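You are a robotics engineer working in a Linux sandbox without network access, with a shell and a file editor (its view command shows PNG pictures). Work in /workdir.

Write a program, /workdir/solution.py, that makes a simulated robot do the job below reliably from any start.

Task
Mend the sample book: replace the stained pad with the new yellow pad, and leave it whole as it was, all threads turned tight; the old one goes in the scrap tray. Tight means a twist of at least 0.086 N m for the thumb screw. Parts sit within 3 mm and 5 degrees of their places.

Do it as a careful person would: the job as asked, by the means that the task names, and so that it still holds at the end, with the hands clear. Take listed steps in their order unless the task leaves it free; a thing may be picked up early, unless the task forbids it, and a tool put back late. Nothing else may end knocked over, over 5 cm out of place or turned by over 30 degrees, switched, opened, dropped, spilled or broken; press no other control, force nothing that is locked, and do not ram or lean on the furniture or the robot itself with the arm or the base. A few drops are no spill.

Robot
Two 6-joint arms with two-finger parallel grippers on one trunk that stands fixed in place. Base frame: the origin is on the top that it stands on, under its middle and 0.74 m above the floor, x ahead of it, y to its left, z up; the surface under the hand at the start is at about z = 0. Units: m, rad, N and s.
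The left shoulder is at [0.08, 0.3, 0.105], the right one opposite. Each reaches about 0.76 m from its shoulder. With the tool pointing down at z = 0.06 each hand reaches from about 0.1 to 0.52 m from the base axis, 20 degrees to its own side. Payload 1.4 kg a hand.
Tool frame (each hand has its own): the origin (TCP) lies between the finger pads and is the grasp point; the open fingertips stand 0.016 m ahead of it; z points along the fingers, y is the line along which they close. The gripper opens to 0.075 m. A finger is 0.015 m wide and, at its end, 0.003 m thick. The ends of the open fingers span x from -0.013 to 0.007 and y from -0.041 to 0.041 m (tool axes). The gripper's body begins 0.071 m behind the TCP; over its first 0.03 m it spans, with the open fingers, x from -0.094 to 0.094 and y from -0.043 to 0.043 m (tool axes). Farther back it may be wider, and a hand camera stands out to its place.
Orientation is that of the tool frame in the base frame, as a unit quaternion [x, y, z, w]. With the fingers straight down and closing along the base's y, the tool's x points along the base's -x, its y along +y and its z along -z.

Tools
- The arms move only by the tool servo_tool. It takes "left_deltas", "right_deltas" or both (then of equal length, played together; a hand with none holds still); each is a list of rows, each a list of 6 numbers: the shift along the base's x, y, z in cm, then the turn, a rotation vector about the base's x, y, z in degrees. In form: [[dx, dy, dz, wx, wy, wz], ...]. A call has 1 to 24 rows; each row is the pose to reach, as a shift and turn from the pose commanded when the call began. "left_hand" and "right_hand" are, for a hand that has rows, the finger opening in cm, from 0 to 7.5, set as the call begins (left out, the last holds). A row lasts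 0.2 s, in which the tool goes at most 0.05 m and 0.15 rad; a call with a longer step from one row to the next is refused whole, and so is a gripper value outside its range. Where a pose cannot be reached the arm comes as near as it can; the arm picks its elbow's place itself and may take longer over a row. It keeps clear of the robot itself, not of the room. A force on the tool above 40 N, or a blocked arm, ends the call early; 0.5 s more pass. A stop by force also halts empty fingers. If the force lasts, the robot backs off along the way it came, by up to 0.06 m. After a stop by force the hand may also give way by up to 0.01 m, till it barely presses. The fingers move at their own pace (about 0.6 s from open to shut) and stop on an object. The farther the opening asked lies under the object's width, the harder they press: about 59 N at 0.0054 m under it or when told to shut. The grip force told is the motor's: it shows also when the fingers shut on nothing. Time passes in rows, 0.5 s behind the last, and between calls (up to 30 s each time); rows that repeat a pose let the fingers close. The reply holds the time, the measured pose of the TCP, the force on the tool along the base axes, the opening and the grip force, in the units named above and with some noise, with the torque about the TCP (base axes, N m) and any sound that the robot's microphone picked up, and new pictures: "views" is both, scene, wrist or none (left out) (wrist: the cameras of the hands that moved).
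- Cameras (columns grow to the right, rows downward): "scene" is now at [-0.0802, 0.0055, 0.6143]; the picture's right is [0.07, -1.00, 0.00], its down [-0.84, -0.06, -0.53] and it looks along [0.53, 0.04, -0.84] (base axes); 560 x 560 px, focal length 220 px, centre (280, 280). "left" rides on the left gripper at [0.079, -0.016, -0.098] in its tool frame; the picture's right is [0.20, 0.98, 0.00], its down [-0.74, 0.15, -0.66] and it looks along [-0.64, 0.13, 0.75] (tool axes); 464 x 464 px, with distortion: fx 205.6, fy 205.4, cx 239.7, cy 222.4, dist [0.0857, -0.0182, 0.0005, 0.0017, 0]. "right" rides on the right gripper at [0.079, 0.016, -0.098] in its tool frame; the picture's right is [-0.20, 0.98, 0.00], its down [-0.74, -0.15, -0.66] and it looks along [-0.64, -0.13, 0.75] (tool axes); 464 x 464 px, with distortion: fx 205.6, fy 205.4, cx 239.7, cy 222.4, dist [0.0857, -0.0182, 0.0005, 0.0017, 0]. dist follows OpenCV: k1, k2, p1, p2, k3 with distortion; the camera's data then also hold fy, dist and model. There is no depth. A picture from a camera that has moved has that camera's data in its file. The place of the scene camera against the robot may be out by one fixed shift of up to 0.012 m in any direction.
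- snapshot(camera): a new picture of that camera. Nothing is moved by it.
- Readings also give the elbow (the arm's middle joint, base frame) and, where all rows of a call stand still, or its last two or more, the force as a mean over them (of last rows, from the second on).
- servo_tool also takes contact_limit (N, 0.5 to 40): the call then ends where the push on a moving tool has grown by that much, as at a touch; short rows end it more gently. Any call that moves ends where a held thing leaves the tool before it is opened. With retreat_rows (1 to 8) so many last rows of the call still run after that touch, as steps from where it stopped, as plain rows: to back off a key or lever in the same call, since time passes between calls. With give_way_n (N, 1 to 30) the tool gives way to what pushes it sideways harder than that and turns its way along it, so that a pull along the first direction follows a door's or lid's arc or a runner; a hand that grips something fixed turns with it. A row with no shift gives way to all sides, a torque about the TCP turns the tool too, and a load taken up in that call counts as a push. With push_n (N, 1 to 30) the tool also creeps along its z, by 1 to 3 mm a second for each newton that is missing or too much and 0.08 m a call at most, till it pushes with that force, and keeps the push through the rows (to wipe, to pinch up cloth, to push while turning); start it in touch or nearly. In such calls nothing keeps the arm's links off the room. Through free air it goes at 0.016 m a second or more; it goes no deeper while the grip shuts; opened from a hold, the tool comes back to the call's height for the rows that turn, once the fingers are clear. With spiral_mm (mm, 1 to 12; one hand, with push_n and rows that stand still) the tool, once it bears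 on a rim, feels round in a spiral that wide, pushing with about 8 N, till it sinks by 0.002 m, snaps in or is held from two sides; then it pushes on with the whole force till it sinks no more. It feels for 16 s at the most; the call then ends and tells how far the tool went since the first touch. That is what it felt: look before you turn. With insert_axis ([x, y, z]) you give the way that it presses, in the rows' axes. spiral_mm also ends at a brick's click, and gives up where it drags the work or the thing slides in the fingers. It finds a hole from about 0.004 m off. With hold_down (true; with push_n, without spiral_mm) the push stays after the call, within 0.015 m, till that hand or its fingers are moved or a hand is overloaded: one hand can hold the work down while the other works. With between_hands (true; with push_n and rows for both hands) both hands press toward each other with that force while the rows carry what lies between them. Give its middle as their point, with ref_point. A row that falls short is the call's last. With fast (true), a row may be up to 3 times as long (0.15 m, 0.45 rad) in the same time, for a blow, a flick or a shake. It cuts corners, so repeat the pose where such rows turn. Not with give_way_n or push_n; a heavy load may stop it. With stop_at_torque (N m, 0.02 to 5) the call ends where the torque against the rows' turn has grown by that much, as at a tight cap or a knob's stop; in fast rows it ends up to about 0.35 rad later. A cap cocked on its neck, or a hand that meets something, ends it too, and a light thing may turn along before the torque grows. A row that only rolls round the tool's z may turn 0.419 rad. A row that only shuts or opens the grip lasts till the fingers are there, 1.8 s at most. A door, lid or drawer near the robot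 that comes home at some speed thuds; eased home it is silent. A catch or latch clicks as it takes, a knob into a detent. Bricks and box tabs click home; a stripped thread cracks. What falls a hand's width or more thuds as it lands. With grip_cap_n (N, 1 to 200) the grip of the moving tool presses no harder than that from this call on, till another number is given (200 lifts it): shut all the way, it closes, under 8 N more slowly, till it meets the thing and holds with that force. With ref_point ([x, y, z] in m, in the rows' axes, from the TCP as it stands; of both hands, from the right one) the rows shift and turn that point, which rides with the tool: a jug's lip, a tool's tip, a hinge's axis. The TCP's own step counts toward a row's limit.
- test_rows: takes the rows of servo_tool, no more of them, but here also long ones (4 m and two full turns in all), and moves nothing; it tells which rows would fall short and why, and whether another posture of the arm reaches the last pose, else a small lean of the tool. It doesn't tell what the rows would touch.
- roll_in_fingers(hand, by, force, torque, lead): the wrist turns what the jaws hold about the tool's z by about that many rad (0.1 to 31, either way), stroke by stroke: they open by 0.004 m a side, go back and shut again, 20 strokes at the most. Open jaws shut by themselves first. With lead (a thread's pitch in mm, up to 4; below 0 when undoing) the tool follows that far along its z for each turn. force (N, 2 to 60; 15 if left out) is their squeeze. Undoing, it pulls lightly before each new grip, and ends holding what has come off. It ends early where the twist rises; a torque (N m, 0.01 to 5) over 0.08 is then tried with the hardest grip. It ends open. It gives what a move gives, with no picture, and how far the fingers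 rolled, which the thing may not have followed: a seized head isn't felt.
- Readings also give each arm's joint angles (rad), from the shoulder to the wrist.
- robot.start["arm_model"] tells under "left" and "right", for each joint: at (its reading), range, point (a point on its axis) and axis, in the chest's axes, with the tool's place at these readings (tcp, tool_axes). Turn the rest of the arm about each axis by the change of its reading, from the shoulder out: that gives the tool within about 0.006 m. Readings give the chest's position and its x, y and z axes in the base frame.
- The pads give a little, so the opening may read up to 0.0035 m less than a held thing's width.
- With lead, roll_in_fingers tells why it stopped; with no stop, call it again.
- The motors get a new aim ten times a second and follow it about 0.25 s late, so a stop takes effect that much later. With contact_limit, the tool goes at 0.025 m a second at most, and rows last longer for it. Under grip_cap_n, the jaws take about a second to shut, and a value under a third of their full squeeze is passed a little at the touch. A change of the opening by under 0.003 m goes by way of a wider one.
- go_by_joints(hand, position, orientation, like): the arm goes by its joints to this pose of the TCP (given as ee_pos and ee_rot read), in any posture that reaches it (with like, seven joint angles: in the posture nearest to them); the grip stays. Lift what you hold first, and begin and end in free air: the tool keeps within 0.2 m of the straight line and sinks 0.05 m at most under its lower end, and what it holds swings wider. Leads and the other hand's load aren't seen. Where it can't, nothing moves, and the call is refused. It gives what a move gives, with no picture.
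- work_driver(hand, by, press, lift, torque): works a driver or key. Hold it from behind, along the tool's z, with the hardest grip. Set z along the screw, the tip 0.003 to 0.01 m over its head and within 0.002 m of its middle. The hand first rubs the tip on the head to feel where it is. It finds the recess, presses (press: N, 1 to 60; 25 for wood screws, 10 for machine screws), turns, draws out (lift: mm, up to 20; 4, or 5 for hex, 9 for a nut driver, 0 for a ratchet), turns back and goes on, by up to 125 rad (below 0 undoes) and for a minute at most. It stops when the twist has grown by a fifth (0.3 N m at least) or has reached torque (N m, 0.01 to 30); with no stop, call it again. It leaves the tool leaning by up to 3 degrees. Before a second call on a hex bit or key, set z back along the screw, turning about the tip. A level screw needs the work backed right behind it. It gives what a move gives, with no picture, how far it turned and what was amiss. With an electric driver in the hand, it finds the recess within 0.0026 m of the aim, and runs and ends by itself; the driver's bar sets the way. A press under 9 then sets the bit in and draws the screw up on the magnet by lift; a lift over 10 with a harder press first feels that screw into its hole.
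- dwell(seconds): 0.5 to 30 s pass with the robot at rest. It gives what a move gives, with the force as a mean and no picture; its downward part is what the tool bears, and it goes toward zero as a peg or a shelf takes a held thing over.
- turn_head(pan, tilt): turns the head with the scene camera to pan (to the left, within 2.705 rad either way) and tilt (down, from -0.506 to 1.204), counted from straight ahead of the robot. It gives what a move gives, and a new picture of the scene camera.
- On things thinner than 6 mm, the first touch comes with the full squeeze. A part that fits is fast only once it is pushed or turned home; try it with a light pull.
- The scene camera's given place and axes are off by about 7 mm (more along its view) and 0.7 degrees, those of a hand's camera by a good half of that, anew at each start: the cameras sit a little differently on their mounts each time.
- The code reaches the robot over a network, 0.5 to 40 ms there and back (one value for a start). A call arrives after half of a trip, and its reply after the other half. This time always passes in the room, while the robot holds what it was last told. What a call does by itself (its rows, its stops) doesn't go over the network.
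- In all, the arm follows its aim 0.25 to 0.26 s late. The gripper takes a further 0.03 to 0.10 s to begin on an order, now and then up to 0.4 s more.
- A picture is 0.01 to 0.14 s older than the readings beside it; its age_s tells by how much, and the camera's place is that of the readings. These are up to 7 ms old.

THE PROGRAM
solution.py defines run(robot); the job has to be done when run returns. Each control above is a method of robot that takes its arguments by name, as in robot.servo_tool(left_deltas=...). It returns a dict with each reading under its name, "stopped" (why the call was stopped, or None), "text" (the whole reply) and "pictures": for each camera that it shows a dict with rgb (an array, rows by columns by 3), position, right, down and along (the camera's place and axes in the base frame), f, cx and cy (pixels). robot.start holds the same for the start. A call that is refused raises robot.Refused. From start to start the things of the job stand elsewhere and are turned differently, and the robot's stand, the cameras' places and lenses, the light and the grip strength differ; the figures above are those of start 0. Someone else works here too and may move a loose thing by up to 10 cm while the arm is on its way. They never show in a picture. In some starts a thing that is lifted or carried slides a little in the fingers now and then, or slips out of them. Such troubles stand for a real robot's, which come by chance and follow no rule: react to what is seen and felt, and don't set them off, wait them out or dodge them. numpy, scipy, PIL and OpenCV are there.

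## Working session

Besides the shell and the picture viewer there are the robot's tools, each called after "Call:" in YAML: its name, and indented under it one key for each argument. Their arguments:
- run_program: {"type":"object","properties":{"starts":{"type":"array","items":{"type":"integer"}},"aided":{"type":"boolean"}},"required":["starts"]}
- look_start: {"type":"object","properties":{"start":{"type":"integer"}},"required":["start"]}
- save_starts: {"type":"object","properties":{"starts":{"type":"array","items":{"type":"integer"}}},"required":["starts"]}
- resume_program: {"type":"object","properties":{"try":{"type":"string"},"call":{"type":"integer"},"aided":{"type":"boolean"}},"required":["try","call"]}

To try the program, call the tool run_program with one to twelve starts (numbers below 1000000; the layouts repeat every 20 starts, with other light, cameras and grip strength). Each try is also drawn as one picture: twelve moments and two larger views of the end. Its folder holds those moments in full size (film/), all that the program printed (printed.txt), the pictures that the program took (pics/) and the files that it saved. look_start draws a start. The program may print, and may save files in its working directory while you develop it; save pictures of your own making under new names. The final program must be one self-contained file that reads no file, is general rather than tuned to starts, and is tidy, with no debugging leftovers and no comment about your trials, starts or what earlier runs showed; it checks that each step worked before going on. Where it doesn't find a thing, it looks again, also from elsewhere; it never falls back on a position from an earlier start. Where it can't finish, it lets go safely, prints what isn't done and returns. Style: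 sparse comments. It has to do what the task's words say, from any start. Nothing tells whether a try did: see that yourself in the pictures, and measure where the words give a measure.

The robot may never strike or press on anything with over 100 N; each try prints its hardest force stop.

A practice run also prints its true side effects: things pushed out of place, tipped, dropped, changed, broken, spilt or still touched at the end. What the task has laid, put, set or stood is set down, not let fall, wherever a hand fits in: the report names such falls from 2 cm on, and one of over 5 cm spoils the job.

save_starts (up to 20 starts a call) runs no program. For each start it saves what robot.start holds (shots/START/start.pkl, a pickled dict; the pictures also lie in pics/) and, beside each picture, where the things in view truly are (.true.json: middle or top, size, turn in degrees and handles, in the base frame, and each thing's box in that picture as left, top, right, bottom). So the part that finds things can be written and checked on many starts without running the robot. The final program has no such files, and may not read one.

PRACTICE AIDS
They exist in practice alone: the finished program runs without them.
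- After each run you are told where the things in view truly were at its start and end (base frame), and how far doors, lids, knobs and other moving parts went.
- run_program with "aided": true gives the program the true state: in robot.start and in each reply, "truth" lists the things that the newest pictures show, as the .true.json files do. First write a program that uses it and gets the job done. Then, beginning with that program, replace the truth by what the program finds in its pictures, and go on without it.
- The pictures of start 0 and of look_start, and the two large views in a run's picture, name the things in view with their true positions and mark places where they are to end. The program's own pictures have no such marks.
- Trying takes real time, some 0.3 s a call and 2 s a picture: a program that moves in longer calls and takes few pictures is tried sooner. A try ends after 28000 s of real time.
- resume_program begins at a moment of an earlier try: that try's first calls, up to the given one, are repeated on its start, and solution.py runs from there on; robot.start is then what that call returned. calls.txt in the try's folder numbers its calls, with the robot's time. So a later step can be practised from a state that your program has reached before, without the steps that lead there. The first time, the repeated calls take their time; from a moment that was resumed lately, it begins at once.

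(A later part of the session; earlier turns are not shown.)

```bash
cd /workdir; cat src/c_vision.py
```

```text
from b_model import *
# ---------------------------------------------------------------- seeing

# how far an edge is sought, and the misfit that counts as usual (px), stage by stage
NEAR = ((3, 0.8), (2, 0.5), (1.5, 0.35))
WIDE = ((8, 3), (5, 1.5)) + NEAR
FAR = ((24, 6), (20, 5), (12, 3)) + WIDE


class View:
    def __init__(self, picture):
        self.rgb = picture['rgb'].astype(np.float32)
        self.shade = shade(cv2.GaussianBlur(self.rgb, (0, 0), 0.8))
        self.size = np.array(self.rgb.shape[1::-1])
        self.f = np.array([picture['f'], picture.get('fy', picture['f'])])
        self.centre = np.array([picture['cx'], picture['cy']]) - 0.5
        self.dist = np.array(picture.get('dist', np.zeros(5)), float)
        axes = np.array([picture['right'], picture['down'], picture['along']]).T
        self.pose = self.told = frame(Rotation.from_matrix(axes).as_matrix(), picture['position'])

    def bend(self, p):
        k1, k2, p1, p2, k3 = self.dist
        x, y = p[..., 0], p[..., 1]
        r = np.minimum(x * x + y * y, 3.5)
        g = 1 + r * (k1 + r * (k2 + r * k3))
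        return np.stack([x * g + 2 * p1 * x * y + p2 * (r + 2 * x * x),
                         y * g + p1 * (r + 2 * y * y) + 2 * p2 * x * y], -1)

    def pixel(self, X):
        Y = (X - self.pose[:3, 3]) @ self.pose[:3, :3]
        return self.bend(Y[..., :2] / np.maximum(Y[..., 2:], 1e-3)) * self.f + self.centre

    def ray(self, uv):
        want = (uv - self.centre) / self.f
        p = want.copy()
        for _ in range(8):
            p += 0.9 * (want - self.bend(p))
        d = np.concatenate([p, np.ones_like(p[..., :1])], -1) @ self.pose[:3, :3].T
        return d / np.linalg.norm(d, axis=-1, keepdims=True)

    def inside(self, uv, rim=4):
        return ((uv > rim) & (uv < self.size - 1 - rim)).all(-1)

    def normals(self, X, along):
        t = self.pixel(X + 0.01 * along) - self.pixel(X)
        return t[:, ::-1] * [-1, 1] / (np.linalg.norm(t, axis=1)[:, None] + 1e-12)


def sample(image, uv):
    n = uv.size // 2
    grid = np.zeros((n // 1000 + 1, 1000, 2), np.float32)
    grid.reshape(-1, 2)[:n] = uv.reshape(-1, 2)
    out = cv2.remap(image, grid, None, cv2.INTER_LINEAR, borderMode=cv2.BORDER_REPLICATE)
    return out.reshape(-1, 3)[:n].reshape(*uv.shape[:-1], 3)


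def pick(edges, which):
    return {key: value[which] for key, value in edges.items()}


def cast(eye, rays, bodies):
    """Depth, stuff and surface normal of the model along these rays."""
    shape, rays = rays.shape[:-1], rays.reshape(-1, 3)
    depth, stuff, facing = np.full(len(rays), np.inf), np.full(len(rays), -1), np.zeros((len(rays), 3))
    for body in bodies:
        R = body.pose[:3, :3]
        origin, local = carry(inv(body.pose), eye), rays @ R
        for solid in body.solids:
            t, face = solid.hit(origin, local)
            m = t < depth
            depth[m], stuff[m], facing[m] = t[m], solid.stuff, solid.planes[face[m], :3] @ R.T
    return depth.reshape(shape), stuff.reshape(shape), facing.reshape(*shape, 3)


def relief(bodies):
    """Gives a function that tells by how much points clear the tops of the bodies."""
    rays = grid(400, 500, 2) - 50 * UP
    rays /= np.linalg.norm(rays, axis=1)[:, None]
    top = (50 + cast(50 * UP, rays, bodies)[0] * rays[:, 2]).reshape(501, 401)

    def room(pose, points):
        X = carry(pose, points)
        column, row = (X[:, :2] / MM / 2 + [200.5, 250.5]).astype(int).clip(0, [400, 500]).T
        return X[:, 2] - top[row, column]
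    return room


def outline(view, bodies, wanted, step=3., margin=2.5):
    """Points on the visible outlines of the wanted bodies, step pixels apart, with the stuff expected on either side."""
    parts = []
    for k, body in enumerate(wanted):
        eye = carry(inv(body.pose), view.pose[:3, 3])
        for solid in (s for s in body.solids if s.trust):
            front = (solid.planes[:, :3] @ eye + solid.planes[:, 3] > 0)[solid.sides]
            m = (front.sum(1) == 1)[solid.edge]
            parts.append((carry(body.pose, solid.points[m]), solid.runs[m] @ body.pose[:3, :3].T,
                          np.full(m.sum(), k), np.full(m.sum(), solid.trust), np.full(m.sum(), solid.stuff),
                          40 * len(parts) + solid.group[m]))
    E = dict(zip(('X', 'along', 'body', 'trust', 'own', 'edge'), map(np.concatenate, zip(*parts))))
    E['uv'] = view.pixel(E['X'])
    E = pick(E, view.inside(E['uv'], 6) & ((E['X'] - view.pose[:3, 3]) @ view.pose[:3, 2] > 0.02))
    way = np.linalg.norm(view.pixel(E['X'] + E['along']) - E['uv'], axis=1).cumsum()
    E = pick(E, np.diff(way // step, prepend=0) > 0)
    E['n'] = view.normals(E['X'], E['along'])
    across = np.array([-margin, -0.3, 0.3, margin])[:, None]
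    depth, stuff, facing = cast(view.pose[:3, 3], view.ray(E['uv'][:, None] + across * E['n'][:, None]), bodies)
    E['sides'] = stuff[:, 1:3]
    E['clean'] = ((facing[:, [0, 3]] * facing[:, [1, 2]]).sum(-1) > 0.7).all(1)
    ok = (stuff[:, 0] == stuff[:, 1]) & (stuff[:, 2] == stuff[:, 3]) & (stuff[:, 1] != stuff[:, 2])
    nearer = np.linalg.norm(E['X'] - view.pose[:3, 3], axis=1)[:, None] - depth[:, 1:3]
    ok &= (nearer < np.where(E['sides'] == E['own'][:, None], 12, 3) * MM).all(1)
    ok &= (E['sides'] == E['own'][:, None]).any(1) & ((stuff >= 0) & (stuff != STUFF['hand'])).all(1)
    return pick(E, ok)


def seek(view, E, reach):
    """How far along its normal each edge point is found in the picture (px), and how clearly."""
    tangent = E['n'][:, None, ::-1] * [1, -1]
    want = SHADES[E['sides'][:, 1]] - SHADES[E['sides'][:, 0]]
    want /= (want ** 2).sum(1)[:, None]

    def profile(offsets):
        uv = E['uv'][:, None] + offsets[..., None] * E['n'][:, None]
        return sum(sample(view.rgb, uv + k * tangent) for k in (-1, 0, 1)) / 3

    s = np.arange(-reach - 1.5, reach + 1.51, 0.5)
    level = (shade(profile(s[None])) * want[:, None]).sum(-1)
    rise = (level[:, 6:] - level[:, :-6]).clip(0, 1)
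    best = (rise * np.exp(-0.5 * (s[3:-3] / (reach + 1)) ** 2)).argmax(1)
    offset, rise = s[3:-3][best], rise[np.arange(len(best)), best]
    if reach > 3:
        return offset, rise * (rise > 0.3)
    for _ in range(3):
        rgb = profile(offset[:, None] + np.arange(-2.5, 2.51, 0.5))
        light = rgb ** 2.2
        a, b = light[:, :2].mean(1)[:, None], light[:, -2:].mean(1)[:, None]
        mix = ((light - a) * (b - a)).sum(-1) / (((b - a) ** 2).sum(-1) + 1e-6)
        step = (0.5 - mix[:, 1:-1]).sum(1) * 0.5
        offset = offset + step.clip(-1, 1)
    a, b = rgb[:, :2].mean(1), rgb[:, -2:].mean(1)
    good = (((shade(b) - shade(a)) * want).sum(1) > 0.3) & (np.abs(step) < 0.3)
    good &= (np.abs(mix - 0.5).max(1) < 1) & (np.abs(offset) < reach + 0.5)
    return offset, good * (np.linalg.norm(b - a, axis=1) / 50).clip(0, 1) * np.where(E['clean'], 1, 0.4)


def slopes(view, E, pivot):
    """Change of each edge point along its normal for a small shift, and turn about pivot, of what it lies on."""
    G = np.stack([((view.pixel(E['X'] + 1e-5 * a) - E['uv']) * E['n']).sum(1) / 1e-5 for a in np.eye(3)], 1)
    return np.hstack([G, np.cross(E['X'] - pivot, G)])


def solve(J, r, weight, info, pull, scale):
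    """Robust least squares with a prior; gives the step, its covariance and what is left."""
    d = np.zeros(J.shape[1])
    for k in np.geomspace(4, 1, 8):
        Jw = J.T * (weight / (1 + ((r - J @ d) / (scale * k)) ** 2) ** 2 / (2 * scale) ** 2)
        H = Jw @ J + info
        d = np.linalg.solve(H, Jw @ r + info @ pull)
    return d, np.linalg.inv(H), r - J @ d


def agreement(view, E, uv, normals):
    """How well the colours beside the edge points would suit the model if the points lay at uv."""
    want = SHADES[E['sides'][:, 1]] - SHADES[E['sides'][:, 0]]
    got = sample(view.shade, uv + 2 * normals) - sample(view.shade, uv - 2 * normals)
    return ((1 - ((got - want) ** 2).sum(-1) / (want ** 2).sum(1)).clip(0, 1) * view.inside(uv)).mean(-1)


def thin(E, most):
    return pick(E, slice(None, None, len(E['X']) // most + 1))


def swing_camera(view, bodies, wanted, turn):
    """Tries turns of the camera up to this angle and keeps the one that suits the picture best."""
    E = thin(outline(view, bodies, wanted, 6), 300)
    if len(E['X']) < 10:
        return
    eye, R = view.pose[:3, 3], view.pose[:3, :3]
    steps = np.arange(-turn, turn + 1e-6, 0.015)
    turns = [rot(R @ [a, b, c]) for a in steps for b in steps for c in np.arange(-0.6 * turn, 0.61 * turn, 0.03)]
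    score = agreement(view, E, view.pixel((E['X'] - eye) @ np.array(turns) + eye), E['n'])
    view.pose = frame(turns[score.argmax()] @ R, eye)


def fit(view, cov, bodies, wanted, riding=(), swing=0., stages=WIDE):
    """Fits the camera, and those wanted bodies that have a covariance, to the picture.

    riding are the bodies that move with the camera. Returns how well the result suits the picture."""
    loose = [b for b in wanted if b.cov is not None]
    start, priors = view.pose, [b.pose for b in loose]
    links = np.eye(6 + 6 * len(loose))
    for i, b in enumerate(loose):
        if b.holder in loose:
            k = loose.index(b.holder)
            links[6 * i + 6:6 * i + 12, 6 * k + 6:6 * k + 12] = lever(b.pose[:3, 3] - b.holder.pose[:3, 3])
    info = np.linalg.inv(links @ block_diag(cov, *[b.cov for b in loose]) @ links.T)

    def ride(before):
        step = view.pose @ inv(before)
        for b in riding:
            b.pose = step @ b.pose
        priors[:] = [step @ p if b in riding else p for b, p in zip(loose, priors)]

    if swing:
        swing_camera(view, bodies, [b for b in wanted if b not in riding], swing)
        ride(start)
    for reach, scale in stages:
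        E = outline(view, bodies, wanted, 5 if reach > 2 else 3, 0.7 * reach if reach > 8 else 2.5)
        r, weight = seek(view, E, reach)
        alike = np.bincount(E['edge'], weight, 1)[E['edge']]
        J = np.zeros((len(r), len(info)))
        J[:, :6] = -slopes(view, E, view.pose[:3, 3]) * ~np.array([b in riding for b in wanted])[E['body'], None]
        for i, b in enumerate(loose):
            m = E['body'] == wanted.index(b)
            J[m, 6 * i + 6:6 * i + 12] = slopes(view, pick(E, m), b.pose[:3, 3])
        pull = np.concatenate([gap(start, view.pose)] + [gap(p, b.pose) for p, b in zip(priors, loose)])
        d, post, left = solve(J, r, 2 * weight * E['trust'] / (1 + alike / max(4, 2 * reach)), info, pull, scale)
        for i, b in enumerate(loose):
            b.pose = moved(b.pose, d[6 * i + 6:6 * i + 12])
        before, view.pose = view.pose, moved(view.pose, d[:6])
        ride(before)
    E['found'] = (weight > 0) & (np.abs(left) < 1)
    E['left'] = left
    for k, b in enumerate(wanted):
        m, across = E['body'] == k, np.abs(E['along'] @ b.pose[:3, :2]).argmax(1) == 0
        shares = [1.5 * E['found'][part].mean() for part in (m & across, m & ~across) if part.sum() > 12]
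        b.shown, b.seen = m.sum(), min([E['found'][m].sum() / max(m.sum(), 1), *shares])
    view.edges, view.cov = E, post[:6, :6]
    merit = (weight > 0) * E['trust'] / (1 + (left / 0.6) ** 2) / (1 + np.bincount(E['edge'], minlength=1)[E['edge']] / 8)
    return merit.sum() - 0.25 * (pull - d) @ info @ (pull - d)


def best_fit(view, bodies, wanted, riding, ways):
    """Fits in each way (handicap, covariance, swing, stages), keeps the best result and tells which that was."""
    def state():
        return [dict(vars(x)) for x in (view, *bodies)]

    def restore(saved):
        for x, values in zip((view, *bodies), saved):
            vars(x).update(values)

    start, merits, states = state(), [], []
    for handicap, cov, swing, stages in ways:
        restore(start)
        merits.append(fit(view, cov, bodies, wanted, riding, swing, stages) - handicap)
        states.append(state())
    restore(states[np.argmax(merits)])
    view.merits = merits
    return np.argmax(merits)


def finger_edges(view, opening):
    X, along = [], []
    for side in (-1, 1):
        for a, b, n in FINGER_EDGES:
            a, b = ((np.array(p) * MM + [0, opening / 2, 0]) * [1, side, 1] for p in (a, b))
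            X.append(a + (np.arange(n)[:, None] + 1) / (n + 1) * (b - a))
            along.append(np.tile(side * (b - a), (n, 1)))
    X, along = np.vstack(X), np.vstack(along)
    return dict(X=X, uv=view.pixel(X), n=view.normals(X, along), clean=np.ones(len(X), bool),
                sides=np.tile([STUFF['hand'], STUFF['air']], (len(X), 1)))


def find_mount(shots, told):
    """The hand camera's true pose in the tool frame, from pictures of the empty fingers and their openings."""
    poses = [view.pose for view, _ in shots]
    shifts = np.mgrid[-18:19, -18:19].reshape(2, -1).T
    score = 0
    for view, opening in shots:
        view.pose = told
        E = finger_edges(view, opening)
        uv = E['uv'] + shifts[:, None]
        rise = sample(view.shade, uv + 1.5 * E['n']) - sample(view.shade, uv - 1.5 * E['n'])
        score = score + rise[..., 2].clip(-0.1, 0.12).mean(1)
    mount = told @ frame(p=np.r_[-shifts[score.argmax()] * 0.125 / view.f, 0])
    info = np.zeros((7, 7))
    info[:6, :6], info[6, 6] = np.linalg.inv(spread(3.5, 0.3)), 0.15 ** -2
    for reach, scale in ((5, 2), (4, 1.5), (3, 1), (2, 0.5), (2, 0.3), (1.5, 0.25)):
        parts = []
        for view, opening in shots:
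            view.pose = mount
            E = finger_edges(view, opening)
            parts.append((np.c_[-slopes(view, E, mount[:3, 3]), np.ones(len(E['X']))], *seek(view, E, reach)))
        J, r, weight = map(np.concatenate, zip(*parts))
        mount = moved(mount, solve(J, r, weight, info, np.r_[gap(told, mount), 0], scale)[0][:6])
    for (view, _), pose in zip(shots, poses):
        view.pose = pose
    return mount


def sweep(view, backdrop, bodies, poses, shifts):
    """Tries the bodies at each pose with each shift; gives (score, pose) of the best shift for each pose."""
    keep, found = [b.pose for b in bodies], []
    for pose in poses:
        for b, p in zip(bodies, keep):
            b.pose = pose @ inv(keep[0]) @ p
        E = thin(outline(view, backdrop + bodies, bodies, 3), 150)
        if len(E['X']) > 5:
            score = agreement(view, E, view.pixel(E['X'] + shifts[:, None]), E['n'])
            found.append((score.max(), frame(p=shifts[score.argmax()]) @ pose))
    for b, p in zip(bodies, keep):
        b.pose = p
    return sorted(found, key=lambda f: -f[0])


class Clue:
    """How much each pixel of a picture has a thing's colour where the other bodies have not, from -1 to 1."""

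    def __init__(self, view, others, thing):
        self.view, self.thing, self.own = view, thing, thing.solids[0].stuff
        rays = view.ray(np.dstack(np.meshgrid(*map(np.arange, view.size))).astype(float))
        depth, behind, _ = cast(view.pose[:3, 3], rays, others)
        self.spots = view.pose[:3, 3] + rays * np.minimum(depth, 9)[..., None]
        board = np.vstack([view.shade[behind == STUFF['board']], SHADES[STUFF['board']]])
        red, yellow, light = np.moveaxis(view.shade - np.percentile(board, [30, 30, 80], 0).diagonal(), -1, 0)
        fade = (0.11 - light).clip(0.1)         # colours pale toward the brightness of the lit board
        if self.own == STUFF['red']:
            proof, alike = ((red - yellow / 2) / fade - 0.8) / 0.3, ['red']
        else:
            proof = np.minimum(yellow / fade - np.where(behind == STUFF['table'], 2.5, 1.9), red / fade + 0.3) / 0.5
            alike = ['yellow', 'brass', 'punch']
        blind = np.isin(behind, [-1, STUFF['hand'], *(STUFF[name] for name in alike)])
        self.proof = proof.clip(-1, 1) * (cv2.dilate(blind.astype(np.uint8), np.ones((3, 3))) == 0)

    def evidence(self, pose):
        """The pixels that the thing would cover at this pose."""
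        corners = [carry(pose, solid.corners) for solid in self.thing.solids]
        shapes = [cv2.convexHull((self.view.pixel(X).clip(-500, 1000) * 16).astype(np.int32)) for X in corners]
        ends = np.vstack(shapes)[:, 0] // 16
        (x0, y0), (x1, y1) = ends.min(0).clip(0, self.view.size - 1), (ends.max(0) + 2).clip(1, self.view.size)
        mask = np.zeros((y1 - y0, x1 - x0), np.uint8)
        for solid, shape in zip(self.thing.solids, shapes):
            cv2.fillConvexPoly(mask, shape - np.int32([x0, y0]) * 16, int(solid.stuff == self.own), shift=4)
        in_front = self.spots[y0:y1, x0:x1, 2] > corners[0][:, 2].max()
        return self.proof[y0:y1, x0:x1][(mask > 0) & ~in_front]


def settle(thing, pose, room):
    """The pose in which the thing comes to rest from this one."""
    for limit in (0.2, 0.2, 0.1, 0.05):
        middle = frame(p=carry(pose, thing.middle))
        x, y, _ = carry(inv(middle) @ pose, thing.skin).T
        dz, *turn = linprog([1, 0, 0], -np.c_[np.ones(len(x)), y, -x], room(pose, thing.skin),
                            bounds=[(None, None), (-limit, limit), (-limit, limit)]).x
        pose = middle @ frame(rot([*turn, 0]), UP * dz) @ inv(middle) @ pose
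    return pose


def hunt(clues, thing, room, places, luck):
    """The pose that covers most of the thing's colour: one of the places, or one that lies on the other bodies."""
    if isinstance(thing, Screw):
        rocking, attitudes = 0.5, product(range(0, 360, 20), (51, 51, 90, 180))
    else:
        rocking, attitudes = 0.2, product(range(-70, 71, 10), (0,))
    attitudes = [rot(UP * yaw * DEG) @ rot([0, tip * DEG, 0]) for yaw, tip in attitudes]

    def worth(pose):
        return sum(clue.evidence(pose).sum() for clue in clues)

    def rated(R, middle):
        pose = frame(R, middle - R @ thing.middle)
        pose = raised(pose, -room(pose, thing.skin).min())
        return worth(pose) * (1 - 8 * carry(pose, thing.middle)[2]), pose

    def varied(pose, size):
        d = luck.normal(size=5) * size * (luck.random(5) < 0.6)
        return rated(rot(d[2:] * [rocking, rocking, 0.4]) @ pose[:3, :3],
                     carry(pose, thing.middle) + np.r_[d[:2], 0] * thing.width / 3)

    spots = np.vstack([clue.spots[cv2.erode(clue.proof, np.ones((3, 3))) > 0.5] for clue in clues])
    spots = spots[np.linalg.norm(spots - thing.pose[:3, 3], axis=1) < 0.3]
    if not len(spots):
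        return None
    found = [rated(attitudes[k % len(attitudes)], spot) for k, spot in enumerate(luck.choice(spots, 700))]
    for size, keep in zip(np.geomspace(1, 0.04, 24), np.geomspace(12, 2, 24).astype(int)):
        found = sorted(found, key=lambda f: -f[0])[:keep]
        for _ in range(12):
            found = [max(f, varied(f[1], size), key=lambda f: f[0]) for f in found]
    best = max(found, key=lambda f: f[0])[1]
    rivals = [(best, 1), (settle(thing, best, room), 1.04)] + [(pose, 1.08) for pose in places]
    return max(rivals, key=lambda rival: worth(rival[0]) * rival[1])[0]
```

```bash
cd /workdir; cat src/d_arm.py src/e_world.py
```

```text
from c_vision import *
# ---------------------------------------------------------------- moving

JOINTS = [0, 1, 3, 4, 5, 6]
FRICTION = np.array([6, 19, 16, 10, 10, 12]) * 1e-3     # rad by which each joint trails its command
PULSE = np.array([7, 32, 22, 10, 14, 14]) * 1e-3       # rad of a one-row pulse at which each joint breaks loose
COARSE = np.array([250, 200, 500, 60, 60, 60])          # per rad: how much rather the other joints make a correction
PLAY = 0.003                                            # rad of backlash to either side, at a guess
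TIP = 17 * MM
OFFSETS, FOOTING, SAG, BACKLASH, MOUNT = slice(0, 6), slice(6, 12), slice(12, 16), slice(16, 22), slice(22, 28)


class Trouble(Exception):
    pass


class Chain:
    """The arm's kinematics as the motors read them, in the base frame."""

    def __init__(self, start, hand):
        model = start['arm_model'][hand]
        chest = frame(np.array(start['chest axes']).T, start['chest position'])
        self.rest = np.array(model['at'])[JOINTS]
        self.low, self.high = np.array(model['range'])[JOINTS].T
        self.points = carry(chest, np.array(model['point'])[JOINTS])
        axes = np.array(model['axis'])[JOINTS] @ chest[:3, :3].T
        self.axes = axes / np.linalg.norm(axes, axis=1)[:, None]
        self.tool = chest @ frame(Rotation.from_matrix(np.array(model['tool_axes']).T).as_matrix(), model['tcp'])

    def forward(self, q):
        T, axes, points = np.eye(4), np.zeros((6, 3)), np.zeros((6, 3))
        for j, (axis, point, turn) in enumerate(zip(self.axes, self.points, q - self.rest)):
            axes[j], points[j] = T[:3, :3] @ axis, carry(T, point)
            R = rot(axis * turn)
            T = T @ frame(R, point - R @ point)
        T = T @ self.tool
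        return T, np.vstack([np.cross(axes, T[:3, 3] - points).T, axes.T])

    def margin(self, q):
        return -1. if q is None else min((q - self.low).min(), (self.high - q).min())


class Arm:
    """One arm. error holds what pictures have taught about it, in the parts that the slices above name."""

    def __init__(self, job, name):
        self.job, self.name, self.side = job, name, 1 if name == 'left' else -1
        self.chain = Chain(job.robot.start, name)
        self.q = self.held = self.grip = self.span = None
        self.away = True
        self.route, self.shots = [], []
        self.pulse, self.bias, self.slack = np.array([PULSE, PULSE]), np.zeros(6), np.zeros(6)
        self.read(job.robot.start)
        self.anchor()
        self.rest_load = self.load(*self.chain.forward(self.q))
        self.finger_mount = inv(self.told) @ View(job.robot.start['pictures'][name]).told
        mount = spread(0.3, 0.35)
        mount[:3, :3] += np.outer(self.finger_mount[:3, 3], self.finger_mount[:3, 3]) * 0.012 ** 2
        self.error = np.zeros(28)
        self.error[BACKLASH.start] = PLAY
        self.cov = block_diag(np.diag((np.array([1.2, 1.5, 1.5, 2, 2, 2.5]) * DEG) ** 2),
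                              spread([12, 12, 3], [0.7, 0.7, 0]), np.diag([0.05, 0.1, 0.3, 0.3]) ** 2,
                              np.diag([0.6, 0.3, 0.3, 0.3, 0.3, 0.3]) ** 2 * PLAY ** 2, mount)

    def read(self, reply):
        self.told = frame(Rotation.from_quat(reply[self.name + '_ee_rot']).as_matrix(), reply[self.name + '_ee_pos'])
        self.opening, self.squeeze = reply[self.name + '_gripper_width'], reply[self.name + '_gripper_force']
        self.twist = reply[self.name + '_ft_torque'][2]
        q = np.array(reply[self.name + '_joint angles'])[JOINTS]
        T, J = self.chain.forward(q)
        w = np.repeat([1e4, 1.2e3], 3)
        q = q + np.linalg.lstsq(np.vstack([J * w[:, None], 2e3 * np.eye(6)]),
                                np.r_[gap(self.told, T) * w, np.zeros(6)], rcond=None)[0]
        if self.q is not None:
            step = np.abs(q - self.q)
            for a, b in zip([self.q, *self.route], [*self.route, q]):
                self.slack = (self.slack + (b - a) / PLAY).clip(-1, 1)
            self.cov[:6, :6] += np.diag((np.minimum(step, 0.002) * (step > 0.0008) + 0.008 * step) ** 2)
        self.q, self.route = q, []

    def anchor(self):
        """Takes the commanded pose to be where the arm stands, as after a call that moved it by itself."""
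        self.aim = self.chain.forward(self.q)[0]

    @staticmethod
    def load(T, J):
        return (J[2] + np.cross(J[3:].T, T[:3, :3] @ [-0.04, 0, -0.11])[:, 2])[1:5]

    def model(self, q):
        """True tool pose at these readings, with its derivatives by the joints and by the error terms."""
        load = self.load(*self.chain.forward(q)) - self.rest_load
        sag = np.r_[0, load * self.error[SAG], 0]
        T, J = self.chain.forward(q + self.error[OFFSETS] + sag - self.slack * self.error[BACKLASH])
        shoulder = frame(p=self.chain.points[0])
        footing = moved(self.job.base @ shoulder, self.error[FOOTING])
        T, J = footing @ inv(shoulder) @ T, np.kron(np.eye(2), footing[:3, :3]) @ J
        return T, J, np.hstack([J, lever(T[:3, 3] - footing[:3, 3]), J[:, 1:5] * load, -J * self.slack])

    @property
    def mount(self):
        return moved(np.eye(4), self.error[MOUNT]) @ self.finger_mount

    @property
    def tool(self):
        return self.model(self.q)[0]

    def joints_for(self, T, q=None):
        q = np.array(self.chain.rest if q is None else q)
        for _ in range(30):
            now, J, _ = self.model(q)
            miss = gap(T, now)
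            if np.abs(miss).max() < 2e-5:
                return q
            d = np.linalg.solve(J.T @ J + 1e-6 * np.eye(6), J.T @ miss)
            q += d * min(1, 0.5 / np.abs(d).max())
        return None

    def margin(self, T):
        return self.chain.margin(self.joints_for(T))

    def reaches(self, *poses):
        return all(self.margin(T) > 0.08 for T in poses)

    def bearing(self, point):
        d = point - carry(self.job.base, self.chain.points[0])
        return np.arctan2(d[1], d[0])

    def eased(self, T, q=None, margin=0.035):
        """Joints for T, leaning the tool outward as far as the reach asks for."""
        axis = rot(UP * self.bearing(T[:3, 3])) @ [0, -1, 0]
        for lean in np.arange(0, 30, 1.5) * DEG:
            found = self.joints_for(frame(rot(axis * lean) @ T[:3, :3], T[:3, 3]), q)
            if self.chain.margin(found) >= margin:
                return found
        raise Trouble(f'the {self.name} arm cannot reach its goal')

    def play(self, path, opening=None, **options):
        """Commands these joint positions in turn, as rows of servo_tool."""
        poses, pace = [self.aim], 3 if options.get('fast') else 1
        for q in path:
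            T = self.chain.forward(np.clip(q + self.bias, self.chain.low + 0.004, self.chain.high - 0.004))[0]
            before, d = poses[-1], gap(T, poses[-1])
            n = int(max(np.linalg.norm(d[:3]) / 0.045, np.linalg.norm(d[3:]) / 0.14) / pace) + 1
            poses += [moved(before, d * (k + 1) / n) for k in range(n)]
        if opening is not None:
            options[self.name + '_hand'] = round(float(np.clip(opening * 100, 0, 7.5)), 2)
        for i in range(1, len(poses), 20):
            part = poses[i:i + 20]
            options[self.name + '_deltas'] = [(gap(T, self.aim) * np.repeat([100, 1 / DEG], 3)).tolist() for T in part]
            reply = self.job.call('servo_tool', **options)
            self.aim = part[-1]
            if reply['stopped'] or 'short by' in reply['text']:
                self.anchor()
            self.check_load(reply)
            if reply['stopped']:
                raise Trouble(f"the {self.name} arm was stopped: {reply['stopped']}")

    def check_load(self, reply):
        thing = self.held
        if thing and (self.opening < self.span - 4 * MM or 'left the tool' in (reply['stopped'] or '')):
            self.held, thing.lost = None, True
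            raise Trouble(f'the {thing.name} slipped out of the fingers')

    def follow(self, path, **options):
        """Goes along a joint path, leading each joint by its friction."""
        path = np.array([self.q, *path])
        lead = 0.8 * FRICTION * np.tanh(np.diff(path, axis=0) / 0.0015)
        rows, self.route = path[1:] + lead, list(path[1:-2])
        self.play([*rows, rows[-1], path[-1]], **options)

    def line(self, T, speed=0.02):
        """A joint path that takes the tool straight to T, at about speed (m a row)."""
        start, end = self.tool, self.eased(T)
        length = max(np.linalg.norm(T[:3, 3] - start[:3, 3]), 0.2 * np.abs(end - self.q).max())
        n = int(1.5 * length / speed) + 2
        path = [self.q]
        for t in (1 - np.cos(np.pi * np.arange(1, n) / n)) / 2:
            R = self.model(self.q + t * (end - self.q))[0][:3, :3]
            path.append(self.eased(frame(R, start[:3, 3] + t * (T[:3, 3] - start[:3, 3])), path[-1], 0.01))
        return path[1:] + [end]

    def glide(self, T, speed=0.02, **options):
        """Goes straight to T through free air, and learns from where it lands how the arm sags."""
        path = self.line(T, speed)
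        went = np.abs(path[-1] - self.q) > 0.01
        self.follow(path, **options)
        self.bias += 0.25 * went * (path[-1] - self.q).clip(-0.015, 0.015)

    def trim(self, T, tolerance, offset=np.eye(4), tries=12):
        """Brings the frame at offset from the tool to T by short pulses; tolerance is in mm and degrees."""
        weight = 1 / (np.array(tolerance) * np.repeat([MM, DEG], 3))
        for _ in range(tries):
            tool, J, _ = self.model(self.q)
            miss = gap(T, tool @ offset) * weight
            if np.abs(miss).max() < 1:
                return True
            J = lever(tool[:3, :3] @ offset[:3, 3]) @ J * weight[:, None]
            free = np.ones(6, bool)
            for _ in range(3):
                A = J * free
                step = np.linalg.solve(A.T @ A + np.diag((COARSE * 0.3) ** 2), A.T @ miss)
                ahead = np.where(step > 0, self.chain.high - self.q, self.q - self.chain.low)
                free &= (np.linalg.norm(J * step, axis=0) > 0.4) & (np.abs(step) > PULSE / 25) & (ahead > 0.02)
            if not free.any():
                break
            before, way, size = self.q, np.sign(step) * free, np.abs(step).clip(0, 0.02)
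            which = (way > 0).astype(int), np.arange(6)
            self.play([before + way * (self.pulse[which] + 1.2 * size), before + way * size])
            went = (self.q - before) * way
            self.pulse[which] += free * np.where(went < 0.0005, 0.15 * PULSE, 0.5 * (size - went).clip(-0.01, 0.004))
            self.pulse = self.pulse.clip(0.3 * PULSE, 2 * PULSE)
        return False

    def press(self, depth):
        """Lowers the tool by the shoulder alone, which keeps it from straying sideways."""
        shoulder = np.eye(6)[1] / -self.model(self.q)[1][2, 1]
        lead = np.sign(shoulder * depth) * FRICTION
        steps = np.linspace(0, depth, int(abs(depth) / (1.5 * MM)) + 2)
        self.play([self.q + lead + shoulder * d for d in [*steps, depth, depth]])

    def rise(self, lift, speed=0.005):
        """Lifts the tool straight up by at least this much."""
        goal = raised(self.tool, lift)
        if lift > 4 * MM:
            self.glide(goal, speed)
        for extra in range(3):
            short = goal[2, 3] - self.tool[2, 3]
            if short > MM:
                self.press(-short - extra * MM)

    def fingers(self, opening, **options):
        """Opens or shuts the fingers where the arm stands, and waits until they are there."""
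        options[self.name + '_hand'] = round(float(min(opening * 100, 7.5)), 2)
        options[self.name + '_deltas'] = [[0] * 6]
        for _ in range(4):
            reply = self.job.call('servo_tool', **options)
            if reply['stopped']:
                self.anchor()
            if self.opening > min(opening, 0.075) - 2 * MM if opening else self.squeeze > 15:
                return

    def camera(self):
        """Expected pose of the hand's camera, and how it depends on the error terms."""
        T, _, G = self.model(self.q)
        return T @ self.mount, lever(T[:3, :3] @ self.mount[:3, 3]) @ np.hstack([G, np.kron(np.eye(2), T[:3, :3])])

    def unsettled(self):
        """The covariance of the error terms if something unforeseen has happened to the arm or the board."""
        return self.cov + np.diag(np.r_[np.array([0, 0, 0, 0.5, 0.5, 0.5]) * DEG, np.full(3, 2.5 * MM), np.zeros(19)] ** 2)

    def learn(self, pose, cov):
        """Takes in a fitted camera pose."""
        for _ in range(2):
            expected, G = self.camera()
            S = G @ self.cov @ G.T + 1e-10 * np.eye(6)
            K = self.cov @ G.T @ np.linalg.inv(S)
            self.error = self.error + K @ gap(pose, expected)
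        self.cov = self.cov - K @ (S - cov) @ K.T
from d_arm import *
# ---------------------------------------------------------------- keeping track

STILL = spread([0.2, 0.2, 0], [0, 0, 0.12])
JOSTLED = spread([0.7, 0.7, 0], [0, 0, 0.4])
SHIFTED = spread([3, 3, 0], [0, 0, 3])
ASKEW = spread([2, 2, 3], [3, 3, 2])
SUNK = spread([0.2, 0.2, 3], [1, 1, 0])


class World:
    def __init__(self, robot):
        self.robot, self.luck = robot, np.random.default_rng(0)
        self.board, self.book = make_board(), make_book()
        self.old, self.new = make_pad('stained pad', at(0, 0, GREEN_TOP)), make_pad('new pad', at(*RESTS[0], REST_TOP))
        self.cover, self.tray = make_cover(at(0, 0, PAD_TOP)), make_tray(at(-55, -225, BOARD_TOP))
        self.screws = [*map(Screw, ('left thumb screw', 'right thumb screw'), POSTS, PARKING)]
        self.things = [self.old, self.new, self.cover, self.tray, *self.screws]
        self.bodies = [self.board, self.book, *self.things]
        for thing in (self.old, self.cover, *self.screws):
            self.seat(thing, thing.pose)
        self.new.seat = self.old.seat
        self.base, self.overview, self.jostled = np.eye(4), None, True
        self.arms = [Arm(self, 'left'), Arm(self, 'right')]
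        self.left, self.right = self.arms
        for arm in self.arms:
            self.calibrate(arm, robot.start['pictures'][arm.name])

    def known(self, but=None):
        return [body for body in self.bodies if not body.lost and body is not but]

    def call(self, control, **arguments):
        try:
            reply = getattr(self.robot, control)(**arguments)
        except self.robot.Refused as refusal:
            raise Trouble(f'{control} was refused: {refusal}') from None
        if 'left_ee_pos' in reply:
            for arm in self.arms:
                arm.read(reply)
                if arm.held:
                    arm.held.pose = arm.tool @ arm.grip
        return reply

    def find_board(self):
        picture = self.robot.start['pictures']['scene']
        for pan, dip in ((0, 1), (0.4, 0.9), (-0.4, 0.9), (None, None)):
            view = View(picture)
            found = sweep(view, [], self.bodies, [at(310, 0, 0, a * DEG) for a in range(-20, 21, 4)], grid(130, 250, 6))
            if found:
                view.pose = inv(found[0][1]) @ view.told
                fit(view, spread(np.array([12, 12, 7]), np.array([0.7, 0.7, 3])), self.bodies, self.bodies)
                if self.board.seen > 0.45:
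                    where, eye = view.told @ inv(view.pose), view.told[:3, 3]
                    ray = where[:3, 3] - eye
                    self.base = inv(frame(rot(UP * heading(where)), eye - ray * eye[2] / ray[2]))
                    self.overview = view.pose
                    return True
            if pan is not None:
                picture = self.call('turn_head', pan=pan, tilt=dip)['pictures']['scene']
        raise Trouble('the work board was not found')

    def find_tray(self):
        """Finds the tray by its outline in a picture of the head's camera."""
        view, tray = View(self.call('snapshot', camera='scene')['pictures']['scene']), self.tray
        view.pose = self.overview
        turned = [at(*tray.pose[:2, 3] / MM, BOARD_TOP, a * DEG) for a in range(-45, 46, 5)]
        score, pose = sweep(view, [self.board], [tray], turned, grid(126, 126, 3))[0]
        if score < 0.25:
            raise Trouble('the scrap tray was not found')
        tray.pose, tray.cov, tray.lost = pose, SHIFTED, False
        fit(view, STILL, self.known(), [tray], stages=NEAR)

    def calibrate(self, arm, picture):
        """Adds a picture of the empty fingers to those from which the camera's mount is found."""
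        view = View(picture)
        arm.shots.append((view, arm.opening))
        arm.finger_mount = find_mount(arm.shots, inv(arm.told) @ view.told)

    def seat(self, thing, pose):
        """Notes that a thing sits on the book's posts, at this pose in the book."""
        thing.holder, thing.seat, thing.pose = self.book, pose, self.book.pose @ pose

    def look(self, arm, loose=None, empty=False):
        """Takes a picture with the hand's camera and updates the arm, its load, the book and the loose things.

        loose gives the covariance of each body that may be off its place; empty also finds the camera's mount."""
        picture = self.call('snapshot', camera=arm.name)['pictures'][arm.name]
        if empty:
            self.calibrate(arm, picture)
        view = View(picture)
        view.pose, G = arm.camera()
        cov, wider = (G @ c @ G.T + 1e-10 * np.eye(6) for c in (arm.cov, arm.unsettled()))
        hand = make_hand(arm.tool, arm.opening, 1.2)
        hands = [hand] + [make_hand(other.tool, other.opening, 8) for other in self.arms if other is not arm]
        hidden = arm.held in (self.new, self.cover, self.old)
        self.book.cov = (None, STILL, JOSTLED)[1 + self.jostled - hidden]
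        for thing in self.things:
            thing.cov = JOSTLED
            if thing.holder is self.book:
                thing.pose, thing.cov = self.book.pose @ thing.seat, STILL
        riding = [hand]
        if arm.held:
            arm.held.pose = arm.tool @ arm.grip
            arm.held.cov = spread([1.5, 0.3, 1], [0.5, 2, 0.5], arm.tool[:3, :3]) if hidden else None
            riding.append(arm.held)
        for body, doubt in (loose or {}).items():
            body.cov = doubt
        doubt = 2.5 * np.sqrt(np.trace(cov[3:, 3:]) / 3 + np.trace(cov[:3, :3]) / 0.12)
        swing = min(doubt, 0.2) if doubt > 0.035 else 0
        ways = [(0, cov, 0, NEAR), (1, cov, swing, WIDE), (4, wider, 0, FAR)]
        if best_fit(view, self.known() + hands, self.known(), riding, ways) == 2 or self.board.seen < 0.3:
            arm.cov = arm.unsettled()
        if self.board.seen < 0.3:
            raise Trouble(f'the {arm.name} camera does not see the board as expected')
        arm.learn(view.pose, view.cov)
        if arm.held:
            arm.grip = arm.mount @ inv(view.pose) @ arm.held.pose
        self.jostled, view.hands = False, hands
        return view
```

```bash
cd /workdir; sed -n 1,330p src/f_job.py
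```

```text
from e_world import *
# ---------------------------------------------------------------- the job

CLEAR = 92 * MM             # height of the TCP at which the empty fingers pass over everything
CARRY = 54 * MM             # height of the underside of a carried thing
HOLD = 21.5 * MM            # of the TCP over the collar of a gripped screw
SQUEEZE = 26                # N; the fingers slip on a screw's head at about 0.011 N m for each newton
TIGHT = 0.12                # N m over the wrist's own friction
FIRST_TURN, LAST_TURNS = 100 * DEG, 25 * DEG
ROUGH, FINE = (1.2, 1.2, 2, 2, 2, 4), (0.3, 0.3, 1.5, 1.5, 1.5, 0.2)
LOOKOUTS = list(product((-60, 70), (-230, -80, 80, 230)))
CLEARINGS = [(-80, 50), (-80, -50), (70, 135), (70, -135)]


def screw_grip(screw, yaw):
    return frame(pointing(yaw), screw.pose[:3, 3] + UP * HOLD)


def flat_grip(side, lean, low, along=0.):
    """The tool in the frame of a pad or cover, gripping across it with the fingertips low over its underside."""
    R = pointing(side * np.pi / 2, lean)
    tips = np.array([[5 * MM, 0, TIP], [-8 * MM, 0, TIP]]) @ R.T
    return frame(R, [0, along - (R @ [-3 * MM, 0, 12 * MM])[1], low - tips[:, 2].min()])


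def cheapest(options, works):
    """Of (cost, *option) tuples, the cheapest option that works, or None."""
    return next((option for _, *option in sorted(options, key=lambda o: o[0]) if works(*option)), None)


class Hands(World):
    """Moving, gripping and searching, whatever the thing."""

    def travel(self, arm, T, height=CLEAR, **options):
        """Goes up to this height, across, and down to T."""
        arm.rise(height - 3 * MM - arm.tool[2, 3], 0.01)
        arm.glide(raised(T, max(height - T[2, 3], 0)), 0.025, **options)
        if T[2, 3] < height:
            arm.glide(T, 0.01)

    def withdraw(self, arm):
        if not arm.away:
            home = carry(self.base, np.array([0.27, arm.side * 0.35, 0.13]))
            self.travel(arm, frame(pointing(heading(self.base)), home), 0.105)
            arm.away = True

    def use(self, arm):
        """Clears the way for this arm."""
        self.withdraw(self.right if arm is self.left else self.left)
        arm.away = False
        return arm

    def begin(self, arm):
        """Finds the mount of the hand's camera and the arm's errors, on the way to the book."""
        self.look(self.use(arm))
        for x, y, z, yaw in ((0, 190, 120, 20), (-20, 130, 110, 70), (0, 90, 110, 30)):
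            arm.glide(frame(pointing(-arm.side * yaw * DEG), np.array([x, arm.side * y, z]) * MM))
            self.look(arm, empty=True)
        return self.board.seen > 0.5

    def survey(self, thing, spot):
        """Clues to a thing in pictures of a spot from three sides."""
        spot = np.r_[np.clip(spot, [-0.13, -0.33], [0.09, 0.33]), CLEAR]
        arm, clues = self.use(self.left if spot[1] > -0.02 else self.right), []
        for yaw in arm.bearing(spot) + arm.side * np.array([-60, 0, 60]) * DEG:
            self.travel(arm, frame(pointing(yaw), spot), opening=0.075)
            view = self.look(arm)
            clues.append(Clue(view, self.known() + view.hands, thing))
        return clues

    def locate(self, thing):
        """Finds a thing that is lost, first where it was last, then all over the board."""
        if not thing.lost:
            return
        is_screw, last = thing in self.screws, thing.pose[:2, 3]
        seat = thing.on_post(THREAD) if is_screw else thing.seat
        places = [self.book.pose @ seat, thing.hole if is_screw else thing.pose]
        if is_screw:
            places += [raised(places[0], 4 * MM), raised(places[0], -3 * MM)]
        room = relief(self.known())
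        for spot in [last, *sorted(np.array(LOOKOUTS) * MM, key=lambda spot: np.linalg.norm(spot - last))]:
            for _ in range(2):
                clues = self.survey(thing, spot)
                pose = hunt(clues, thing, room, places[:None if is_screw else 1], self.luck)
                evidence = [] if pose is None else np.concatenate([clue.evidence(pose) for clue in clues])
                found = np.sum(evidence) > max(0.5 * np.count_nonzero(evidence), 200 if is_screw else 4000)
                self.hunted(clues, thing, pose, evidence)
                if not found or np.linalg.norm(pose[:2, 3] - spot) < 0.06:
                    break
                spot = pose[:2, 3]
            if found:
                thing.pose, thing.lost, thing.holder = pose, False, None
                if any(pose is place for place in (places[0], *places[2:])):
                    self.seat(thing, seat)
                return
        raise Trouble(f'the {thing.name} was not found')

    def lose(self, thing, why):
        thing.lost, thing.holder = True, None
        raise Trouble(f'the {thing.name} {why}')

    def close_on(self, arm, thing, pose, tolerance, loose=None):
        """Brings the open fingers to pose(), which may change with each look, and shuts them."""
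        for _ in range(4):
            self.look(arm, loose)
            if within(pose(), arm.tool, 1.5 * np.array(tolerance)):
                break
            if arm.trim(pose(), tolerance) and tolerance is ROUGH:
                break
        arm.fingers(0, grip_cap_n=self.squeeze)
        self.jostled = thing.holder is self.book
        if not -4 * MM < arm.opening - thing.width < 2 * MM:
            self.lose(thing, 'is not between the fingers as it should be')

    def hold(self, arm, thing):
        """Notes that the thing now rides in the fingers, which have centred and squared it."""
        grip = inv(arm.tool) @ thing.pose
        if thing not in self.screws:
            R = align(grip[:3, 0], grip[:3, 0] * [0, 1, 0]) @ grip[:3, :3]
        elif abs(grip[1, 2]) < 0.35:
            R = align(grip[:3, 2], grip[:3, 2] * [1, 0, 1]) @ grip[:3, :3]
        else:
            R = grip[:3, :3]
        arm.held, arm.span, thing.holder = thing, arm.opening, None
        arm.grip = frame(R, carry(grip, thing.middle) * [1, 0, 1] - R @ thing.middle)

    def let_go(self, arm, spare=16 * MM):
        if arm.held:
            arm.play([arm.q])
        arm.held = None
        arm.fingers(arm.opening + spare)

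    def offer(self, arm, goal, depth, tolerance, attempt):
        """Aims the held thing at goal(), over the last depth of which it runs in a hole or on the posts, and lowers it
        till it is in or bears on the rim. Each attempt aims a little differently. Returns the height that is left."""
        thing = arm.held
        ends = np.array([(0, 0, -SHANK)] if thing in self.screws else [(x, y, 0) for x, y in POSTS]) * MM
        key, hover = frame(p=ends.mean(0)), (5 if thing in self.screws else 3) * MM
        shift = np.r_[np.cos(2.4 * attempt), np.sin(2.4 * attempt), 0] * 0.4 * MM * np.sqrt(max(attempt - 0.5, 0))

        def height():
            return (carry(thing.pose, ends) - carry(goal(), ends))[:, 2].max()

        arm.rise(depth + hover - height(), 0.003)
        for _ in range(5):
            self.look(arm)
            tool, J, _ = arm.model(arm.q)
            way = (lever((thing.pose @ key)[:3, 3] - tool[:3, 3]) @ J)[:3, 1]
            above = frame(p=shift + UP * depth + way / way[2] * hover) @ goal() @ key
            if within(above, thing.pose @ key, 1.3 * np.array(tolerance)):
                break
            if not within(above, thing.pose @ key, (4, 4, 4, 4, 4, 8)):
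                arm.glide(raised(above, MM) @ inv(arm.grip @ key), 0.004)
            arm.trim(above, tolerance, arm.grip @ key)
        self.debug('above', thing, goal())
        if not within(above, thing.pose @ key, (4, 4, 4, 5, 5, 20)):
            raise Trouble(f'the {thing.name} could not be brought over its place')
        arm.press(height() - depth + min(depth, 4 * MM) + 3 * MM)
        self.jostled = True
        self.debug('pressed', thing, goal())
        if 2 * MM < height() < depth - MM:
            arm.glide(raised(goal(), -2 * MM) @ inv(arm.grip), 0.002)
        self.look(arm)
        self.debug('down', thing, goal())
        return height()


class Screwing(Hands):
    """The thumb screws: out of the posts, into the block, and back."""

    def swing_room(self, arm, screw):
        """The yaws between which the hand can turn about the screw's post."""
        top = screw.on_post(THREAD)[:3, 3] + UP * HOLD
        yaws = arm.bearing(top) + np.arange(-100, 101, 10) * DEG
        good = np.r_[0, [arm.margin(frame(pointing(yaw), top)) > 0.04 for yaw in yaws], 0]
        runs = np.flatnonzero(np.diff(good)).reshape(-1, 2)
        if not len(runs):
            return 0., 0.
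        first, last = runs[np.diff(runs).argmax()]
        return yaws[first], yaws[last - 1]

    def arm_for(self, screw):
        """The arm that turns this screw best, and the yaws between which it does."""
        arm, low, high = max(((arm, *self.swing_room(arm, screw)) for arm in self.arms),
                             key=lambda option: option[2] - option[1] + 0.15 * option[0].side)
        if high - low < 30 * DEG:
            raise Trouble(f'the {screw.name} is out of reach')
        return self.use(arm), low, high

    def swing(self, arm, tool, centre, angle, rise, step):
        """Turns the hand from the pose tool about the upright through centre."""
        path = [arm.q]
        for t in np.linspace(0, 1, int(abs(angle) / step) + 3)[1:]:
            T = frame(rot(UP * angle * t), centre + UP * rise * t) @ frame(p=-centre) @ tool
            path.append(arm.eased(T, path[-1], 0.02))
        arm.follow(path[1:], fast=True)
        arm.bias += 0.25 * (path[-1] - arm.q).clip(-0.015, 0.015) * (arm.opening > 0.03)

    def regrip(self, arm, screw, yaw, tolerance=ROUGH):
        """Brings the open hand round a screw in its post to this yaw, and grips it."""
        centre = screw.pose[:3, 3]
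        if arm.opening < 0.03:
            self.let_go(arm)
        if np.linalg.norm(arm.tool[:3, 3] - centre - UP * HOLD) < 8 * MM:
            now = arm.bearing(centre)
            now += (heading(arm.tool) - now) % (2 * np.pi) - np.pi
            self.swing(arm, raised(screw_grip(screw, now), 2 * MM), centre, yaw - now, -2 * MM, 0.3)
        else:
            self.travel(arm, raised(screw_grip(screw, yaw), 22 * MM), opening=0.04)
            self.look(arm)
            arm.glide(screw_grip(screw, yaw), 0.008)
        self.close_on(arm, screw, lambda: screw_grip(screw, yaw), tolerance)

    def turn(self, arm, screw, yaw, angle):
        """Turns the gripped screw from this yaw of the hand, pressing on it lightly."""
        turns, (aside, _, ahead) = angle / (2 * np.pi), (inv(arm.tool) @ screw.pose)[:3, 3]
        tool = frame(pointing(yaw), screw.pose[:3, 3]) @ frame(p=[-aside, 0, 2 * MM - ahead])
        self.swing(arm, tool, screw.pose[:3, 3], angle, PITCH * turns, 0.22)
        self.seat(screw, screw.on_post(screw.turns + turns))

    def is_fast(self, arm, screw, seat):
        """Pulls lightly at the held screw. If the book follows, sets it back and lets go of the screw."""
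        book, start = self.book.pose, arm.tool
        arm.rise(3.8 * MM)
        try:
            self.look(arm, {self.book: ASKEW})
            follows = carry(self.book.pose, seat[:3, 3])[2] - seat[2, 3]
        finally:
            self.book.pose = book
        lift = arm.tool[2, 3] - start[2, 3]
        self.debug(f'lifted {lift * 1000:.1f} follows {follows * 1000:.1f}', screw, book)
        if lift > 2 * MM and follows < 0.4 * lift:
            return False
        arm.press(lift + 2 * MM)
        self.let_go(arm)
        self.seat(screw, seat)
        return True

    def unscrew(self, screw):
        """Turns the screw out, and returns the arm that holds it."""
        arm, low, high = self.arm_for(screw)
        # the strokes without a test end short of the thread's end, so the screw is never left loose in the post
        safe = 2 * np.pi * (THREAD - screw.turns) - 30 * DEG
        count = int(np.ceil(safe / (high - low)))
        for _ in range(count):
            self.regrip(arm, screw, low)
            self.turn(arm, screw, low, safe / count)
        for _ in range(int(2 * np.pi * (THREAD + 1) / (high - low))):
            self.regrip(arm, screw, low, (0.6, 0.6, 1.5, 1.5, 1.5, 4))
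            self.turn(arm, screw, low, high - low)
            self.look(arm)
            self.hold(arm, screw)
            if not self.is_fast(arm, screw, screw.seat):
                return arm
        raise Trouble(f'the {screw.name} would not come out')

    def parking_grip(self, arm, screw, grip):
        """The tool that holds a screw, gripped so, as upright in its hole as the reach allows; None if it cannot."""
        room, hand, mouth = relief(self.known(screw)), hand_points(screw.width, 0.04), screw.hole[:3, 3]
        bearing, slant, options = arm.bearing(mouth), np.arctan2(-grip[0, 2], -grip[2, 2]), []
        leans = {np.clip(slant, -limit, limit) for limit in np.array([36, 28, 20]) * DEG}
        for outward, lean, yaw in product(range(0, 13, 2), leans, [*range(60, 111, 10), *range(-110, -59, 10)]):
            R = rot(rot(UP * bearing) @ [0, -outward * DEG, 0]) @ pointing(bearing + yaw * DEG, lean)
            tool = frame(R, mouth - R @ grip[:3, 3])
            if tilt(tool @ grip) < 15 * DEG and room(tool, hand).min() > 0:
                margin = arm.margin(raised(tool, (SHANK + 5) * MM))
                options.append((tilt(tool @ grip) / DEG - 10 * min(margin, 0.3) + 3 * (yaw < 0), tool, margin))
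        return (cheapest(options, lambda tool, margin: margin > 0.08) or [None])[0]

    def convey(self, arm, above):
        """Carries the held screw between its post and the block, to the pose above."""
        screw, height = arm.held, CARRY + SHANK * MM
        arm.rise(min(height - screw.pose[2, 3], 12 * MM))
        R = max(screw.pose, above, key=lambda pose: pose[0, 3])[:3, :3]
        way = frame(R, (screw.pose[:3, 3] + above[:3, 3]) / 2 * [1, 1, 0] + UP * height)
        arm.glide(way @ inv(arm.grip), 0.015)
        arm.glide(above @ inv(arm.grip), 0.01)

    def park(self, arm, from_post):
        """Stands the held screw in its hole of the block, or else lays it down for a better grip."""
        screw = arm.held
        tool = self.parking_grip(arm, screw, arm.grip)
        if tool is None:
            return self.lay_down(arm)
        R = (tool @ arm.grip)[:3, :3]
        goal = frame(R, screw.hole[:3, 3] + R @ UP * SHANK * MM * 0.7 * [1, 1, 0])
        if from_post:
            self.convey(arm, raised(goal, (SHANK + 6) * MM))
        else:
            self.travel(arm, raised(goal, (SHANK + 7) * MM) @ inv(arm.grip))
        if all(self.offer(arm, lambda: goal, SHANK * MM, (0.5, 0.5, 1.5, 3, 3, 10), 2 * k) > 5 * MM for k in range(12)):
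            return self.lay_down(arm)
        self.let_go(arm)
        screw.pose = screw.hole
        arm.rise(15 * MM)
        self.look(arm, {screw: ASKEW})
        self.debug('parked', screw, screw.hole)
        if screw.seen < 0.3 or not within(screw.pose, screw.hole, (4, 4, 3.5, 12, 12, 180)):
            self.lose(screw, 'does not stand in the block')
        screw.pose = at(*screw.pose[:2, 3] / MM, BLOCK_TOP)

    def lay_down(self, arm):
        """Lays the held screw on its side in a free place, where it can be gripped well."""
        screw, options = arm.held, []
        room, hand = relief(self.known(screw)), hand_points(arm.opening, arm.opening + 12 * MM)
        for spot in (at(x, y, BOARD_TOP) for x, y in CLEARINGS):
            if room(spot, grid(28, 28, 2)).min() < -MM:
                continue
            bearing = arm.bearing(spot[:3, 3])
            for yaw, lean in product(range(-100, 101, 20), range(-30, 37, 6)):
                tool = frame(pointing(bearing + yaw * DEG, lean * DEG), spot[:3, 3])
                tool = raised(tool, -room(tool @ arm.grip, screw.skin).min())
                pose, drop = tool @ arm.grip, max(MM - room(tool, hand).min(), 0)
                cost = (abs(tilt(pose) / DEG - 51) + 30 * abs(pose[:2, 2] @ [np.cos(bearing), np.sin(bearing)])
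                        + 4 * drop / MM + 50 * np.linalg.norm(pose[:3, 3] - screw.pose[:3, 3]))
                options.append((cost, raised(tool, drop)))
        best = cheapest(options, lambda tool: arm.reaches(tool, raised(tool, 30 * MM)))
        if not best:
            raise Trouble(f'there is no place to lay the {screw.name} down')
        self.travel(arm, raised(best[0], 12 * MM))
        self.look(arm)
        arm.glide(raised(best[0], -MM), 0.003)
        self.let_go(arm, 12 * MM)
        screw.lost = True
        arm.rise(20 * MM)

    def pick_up(self, screw):
        """Grips a screw that lies about, as nearly from the top of its head as can be, and returns the arm."""
        room, axis, middle = relief(self.known(screw)), screw.pose[:3, 2], carry(screw.pose, screw.middle)
        hands, options = {opening: hand_points(screw.width, opening) for opening in (0.04, 0.034, 0.029)}, []
```

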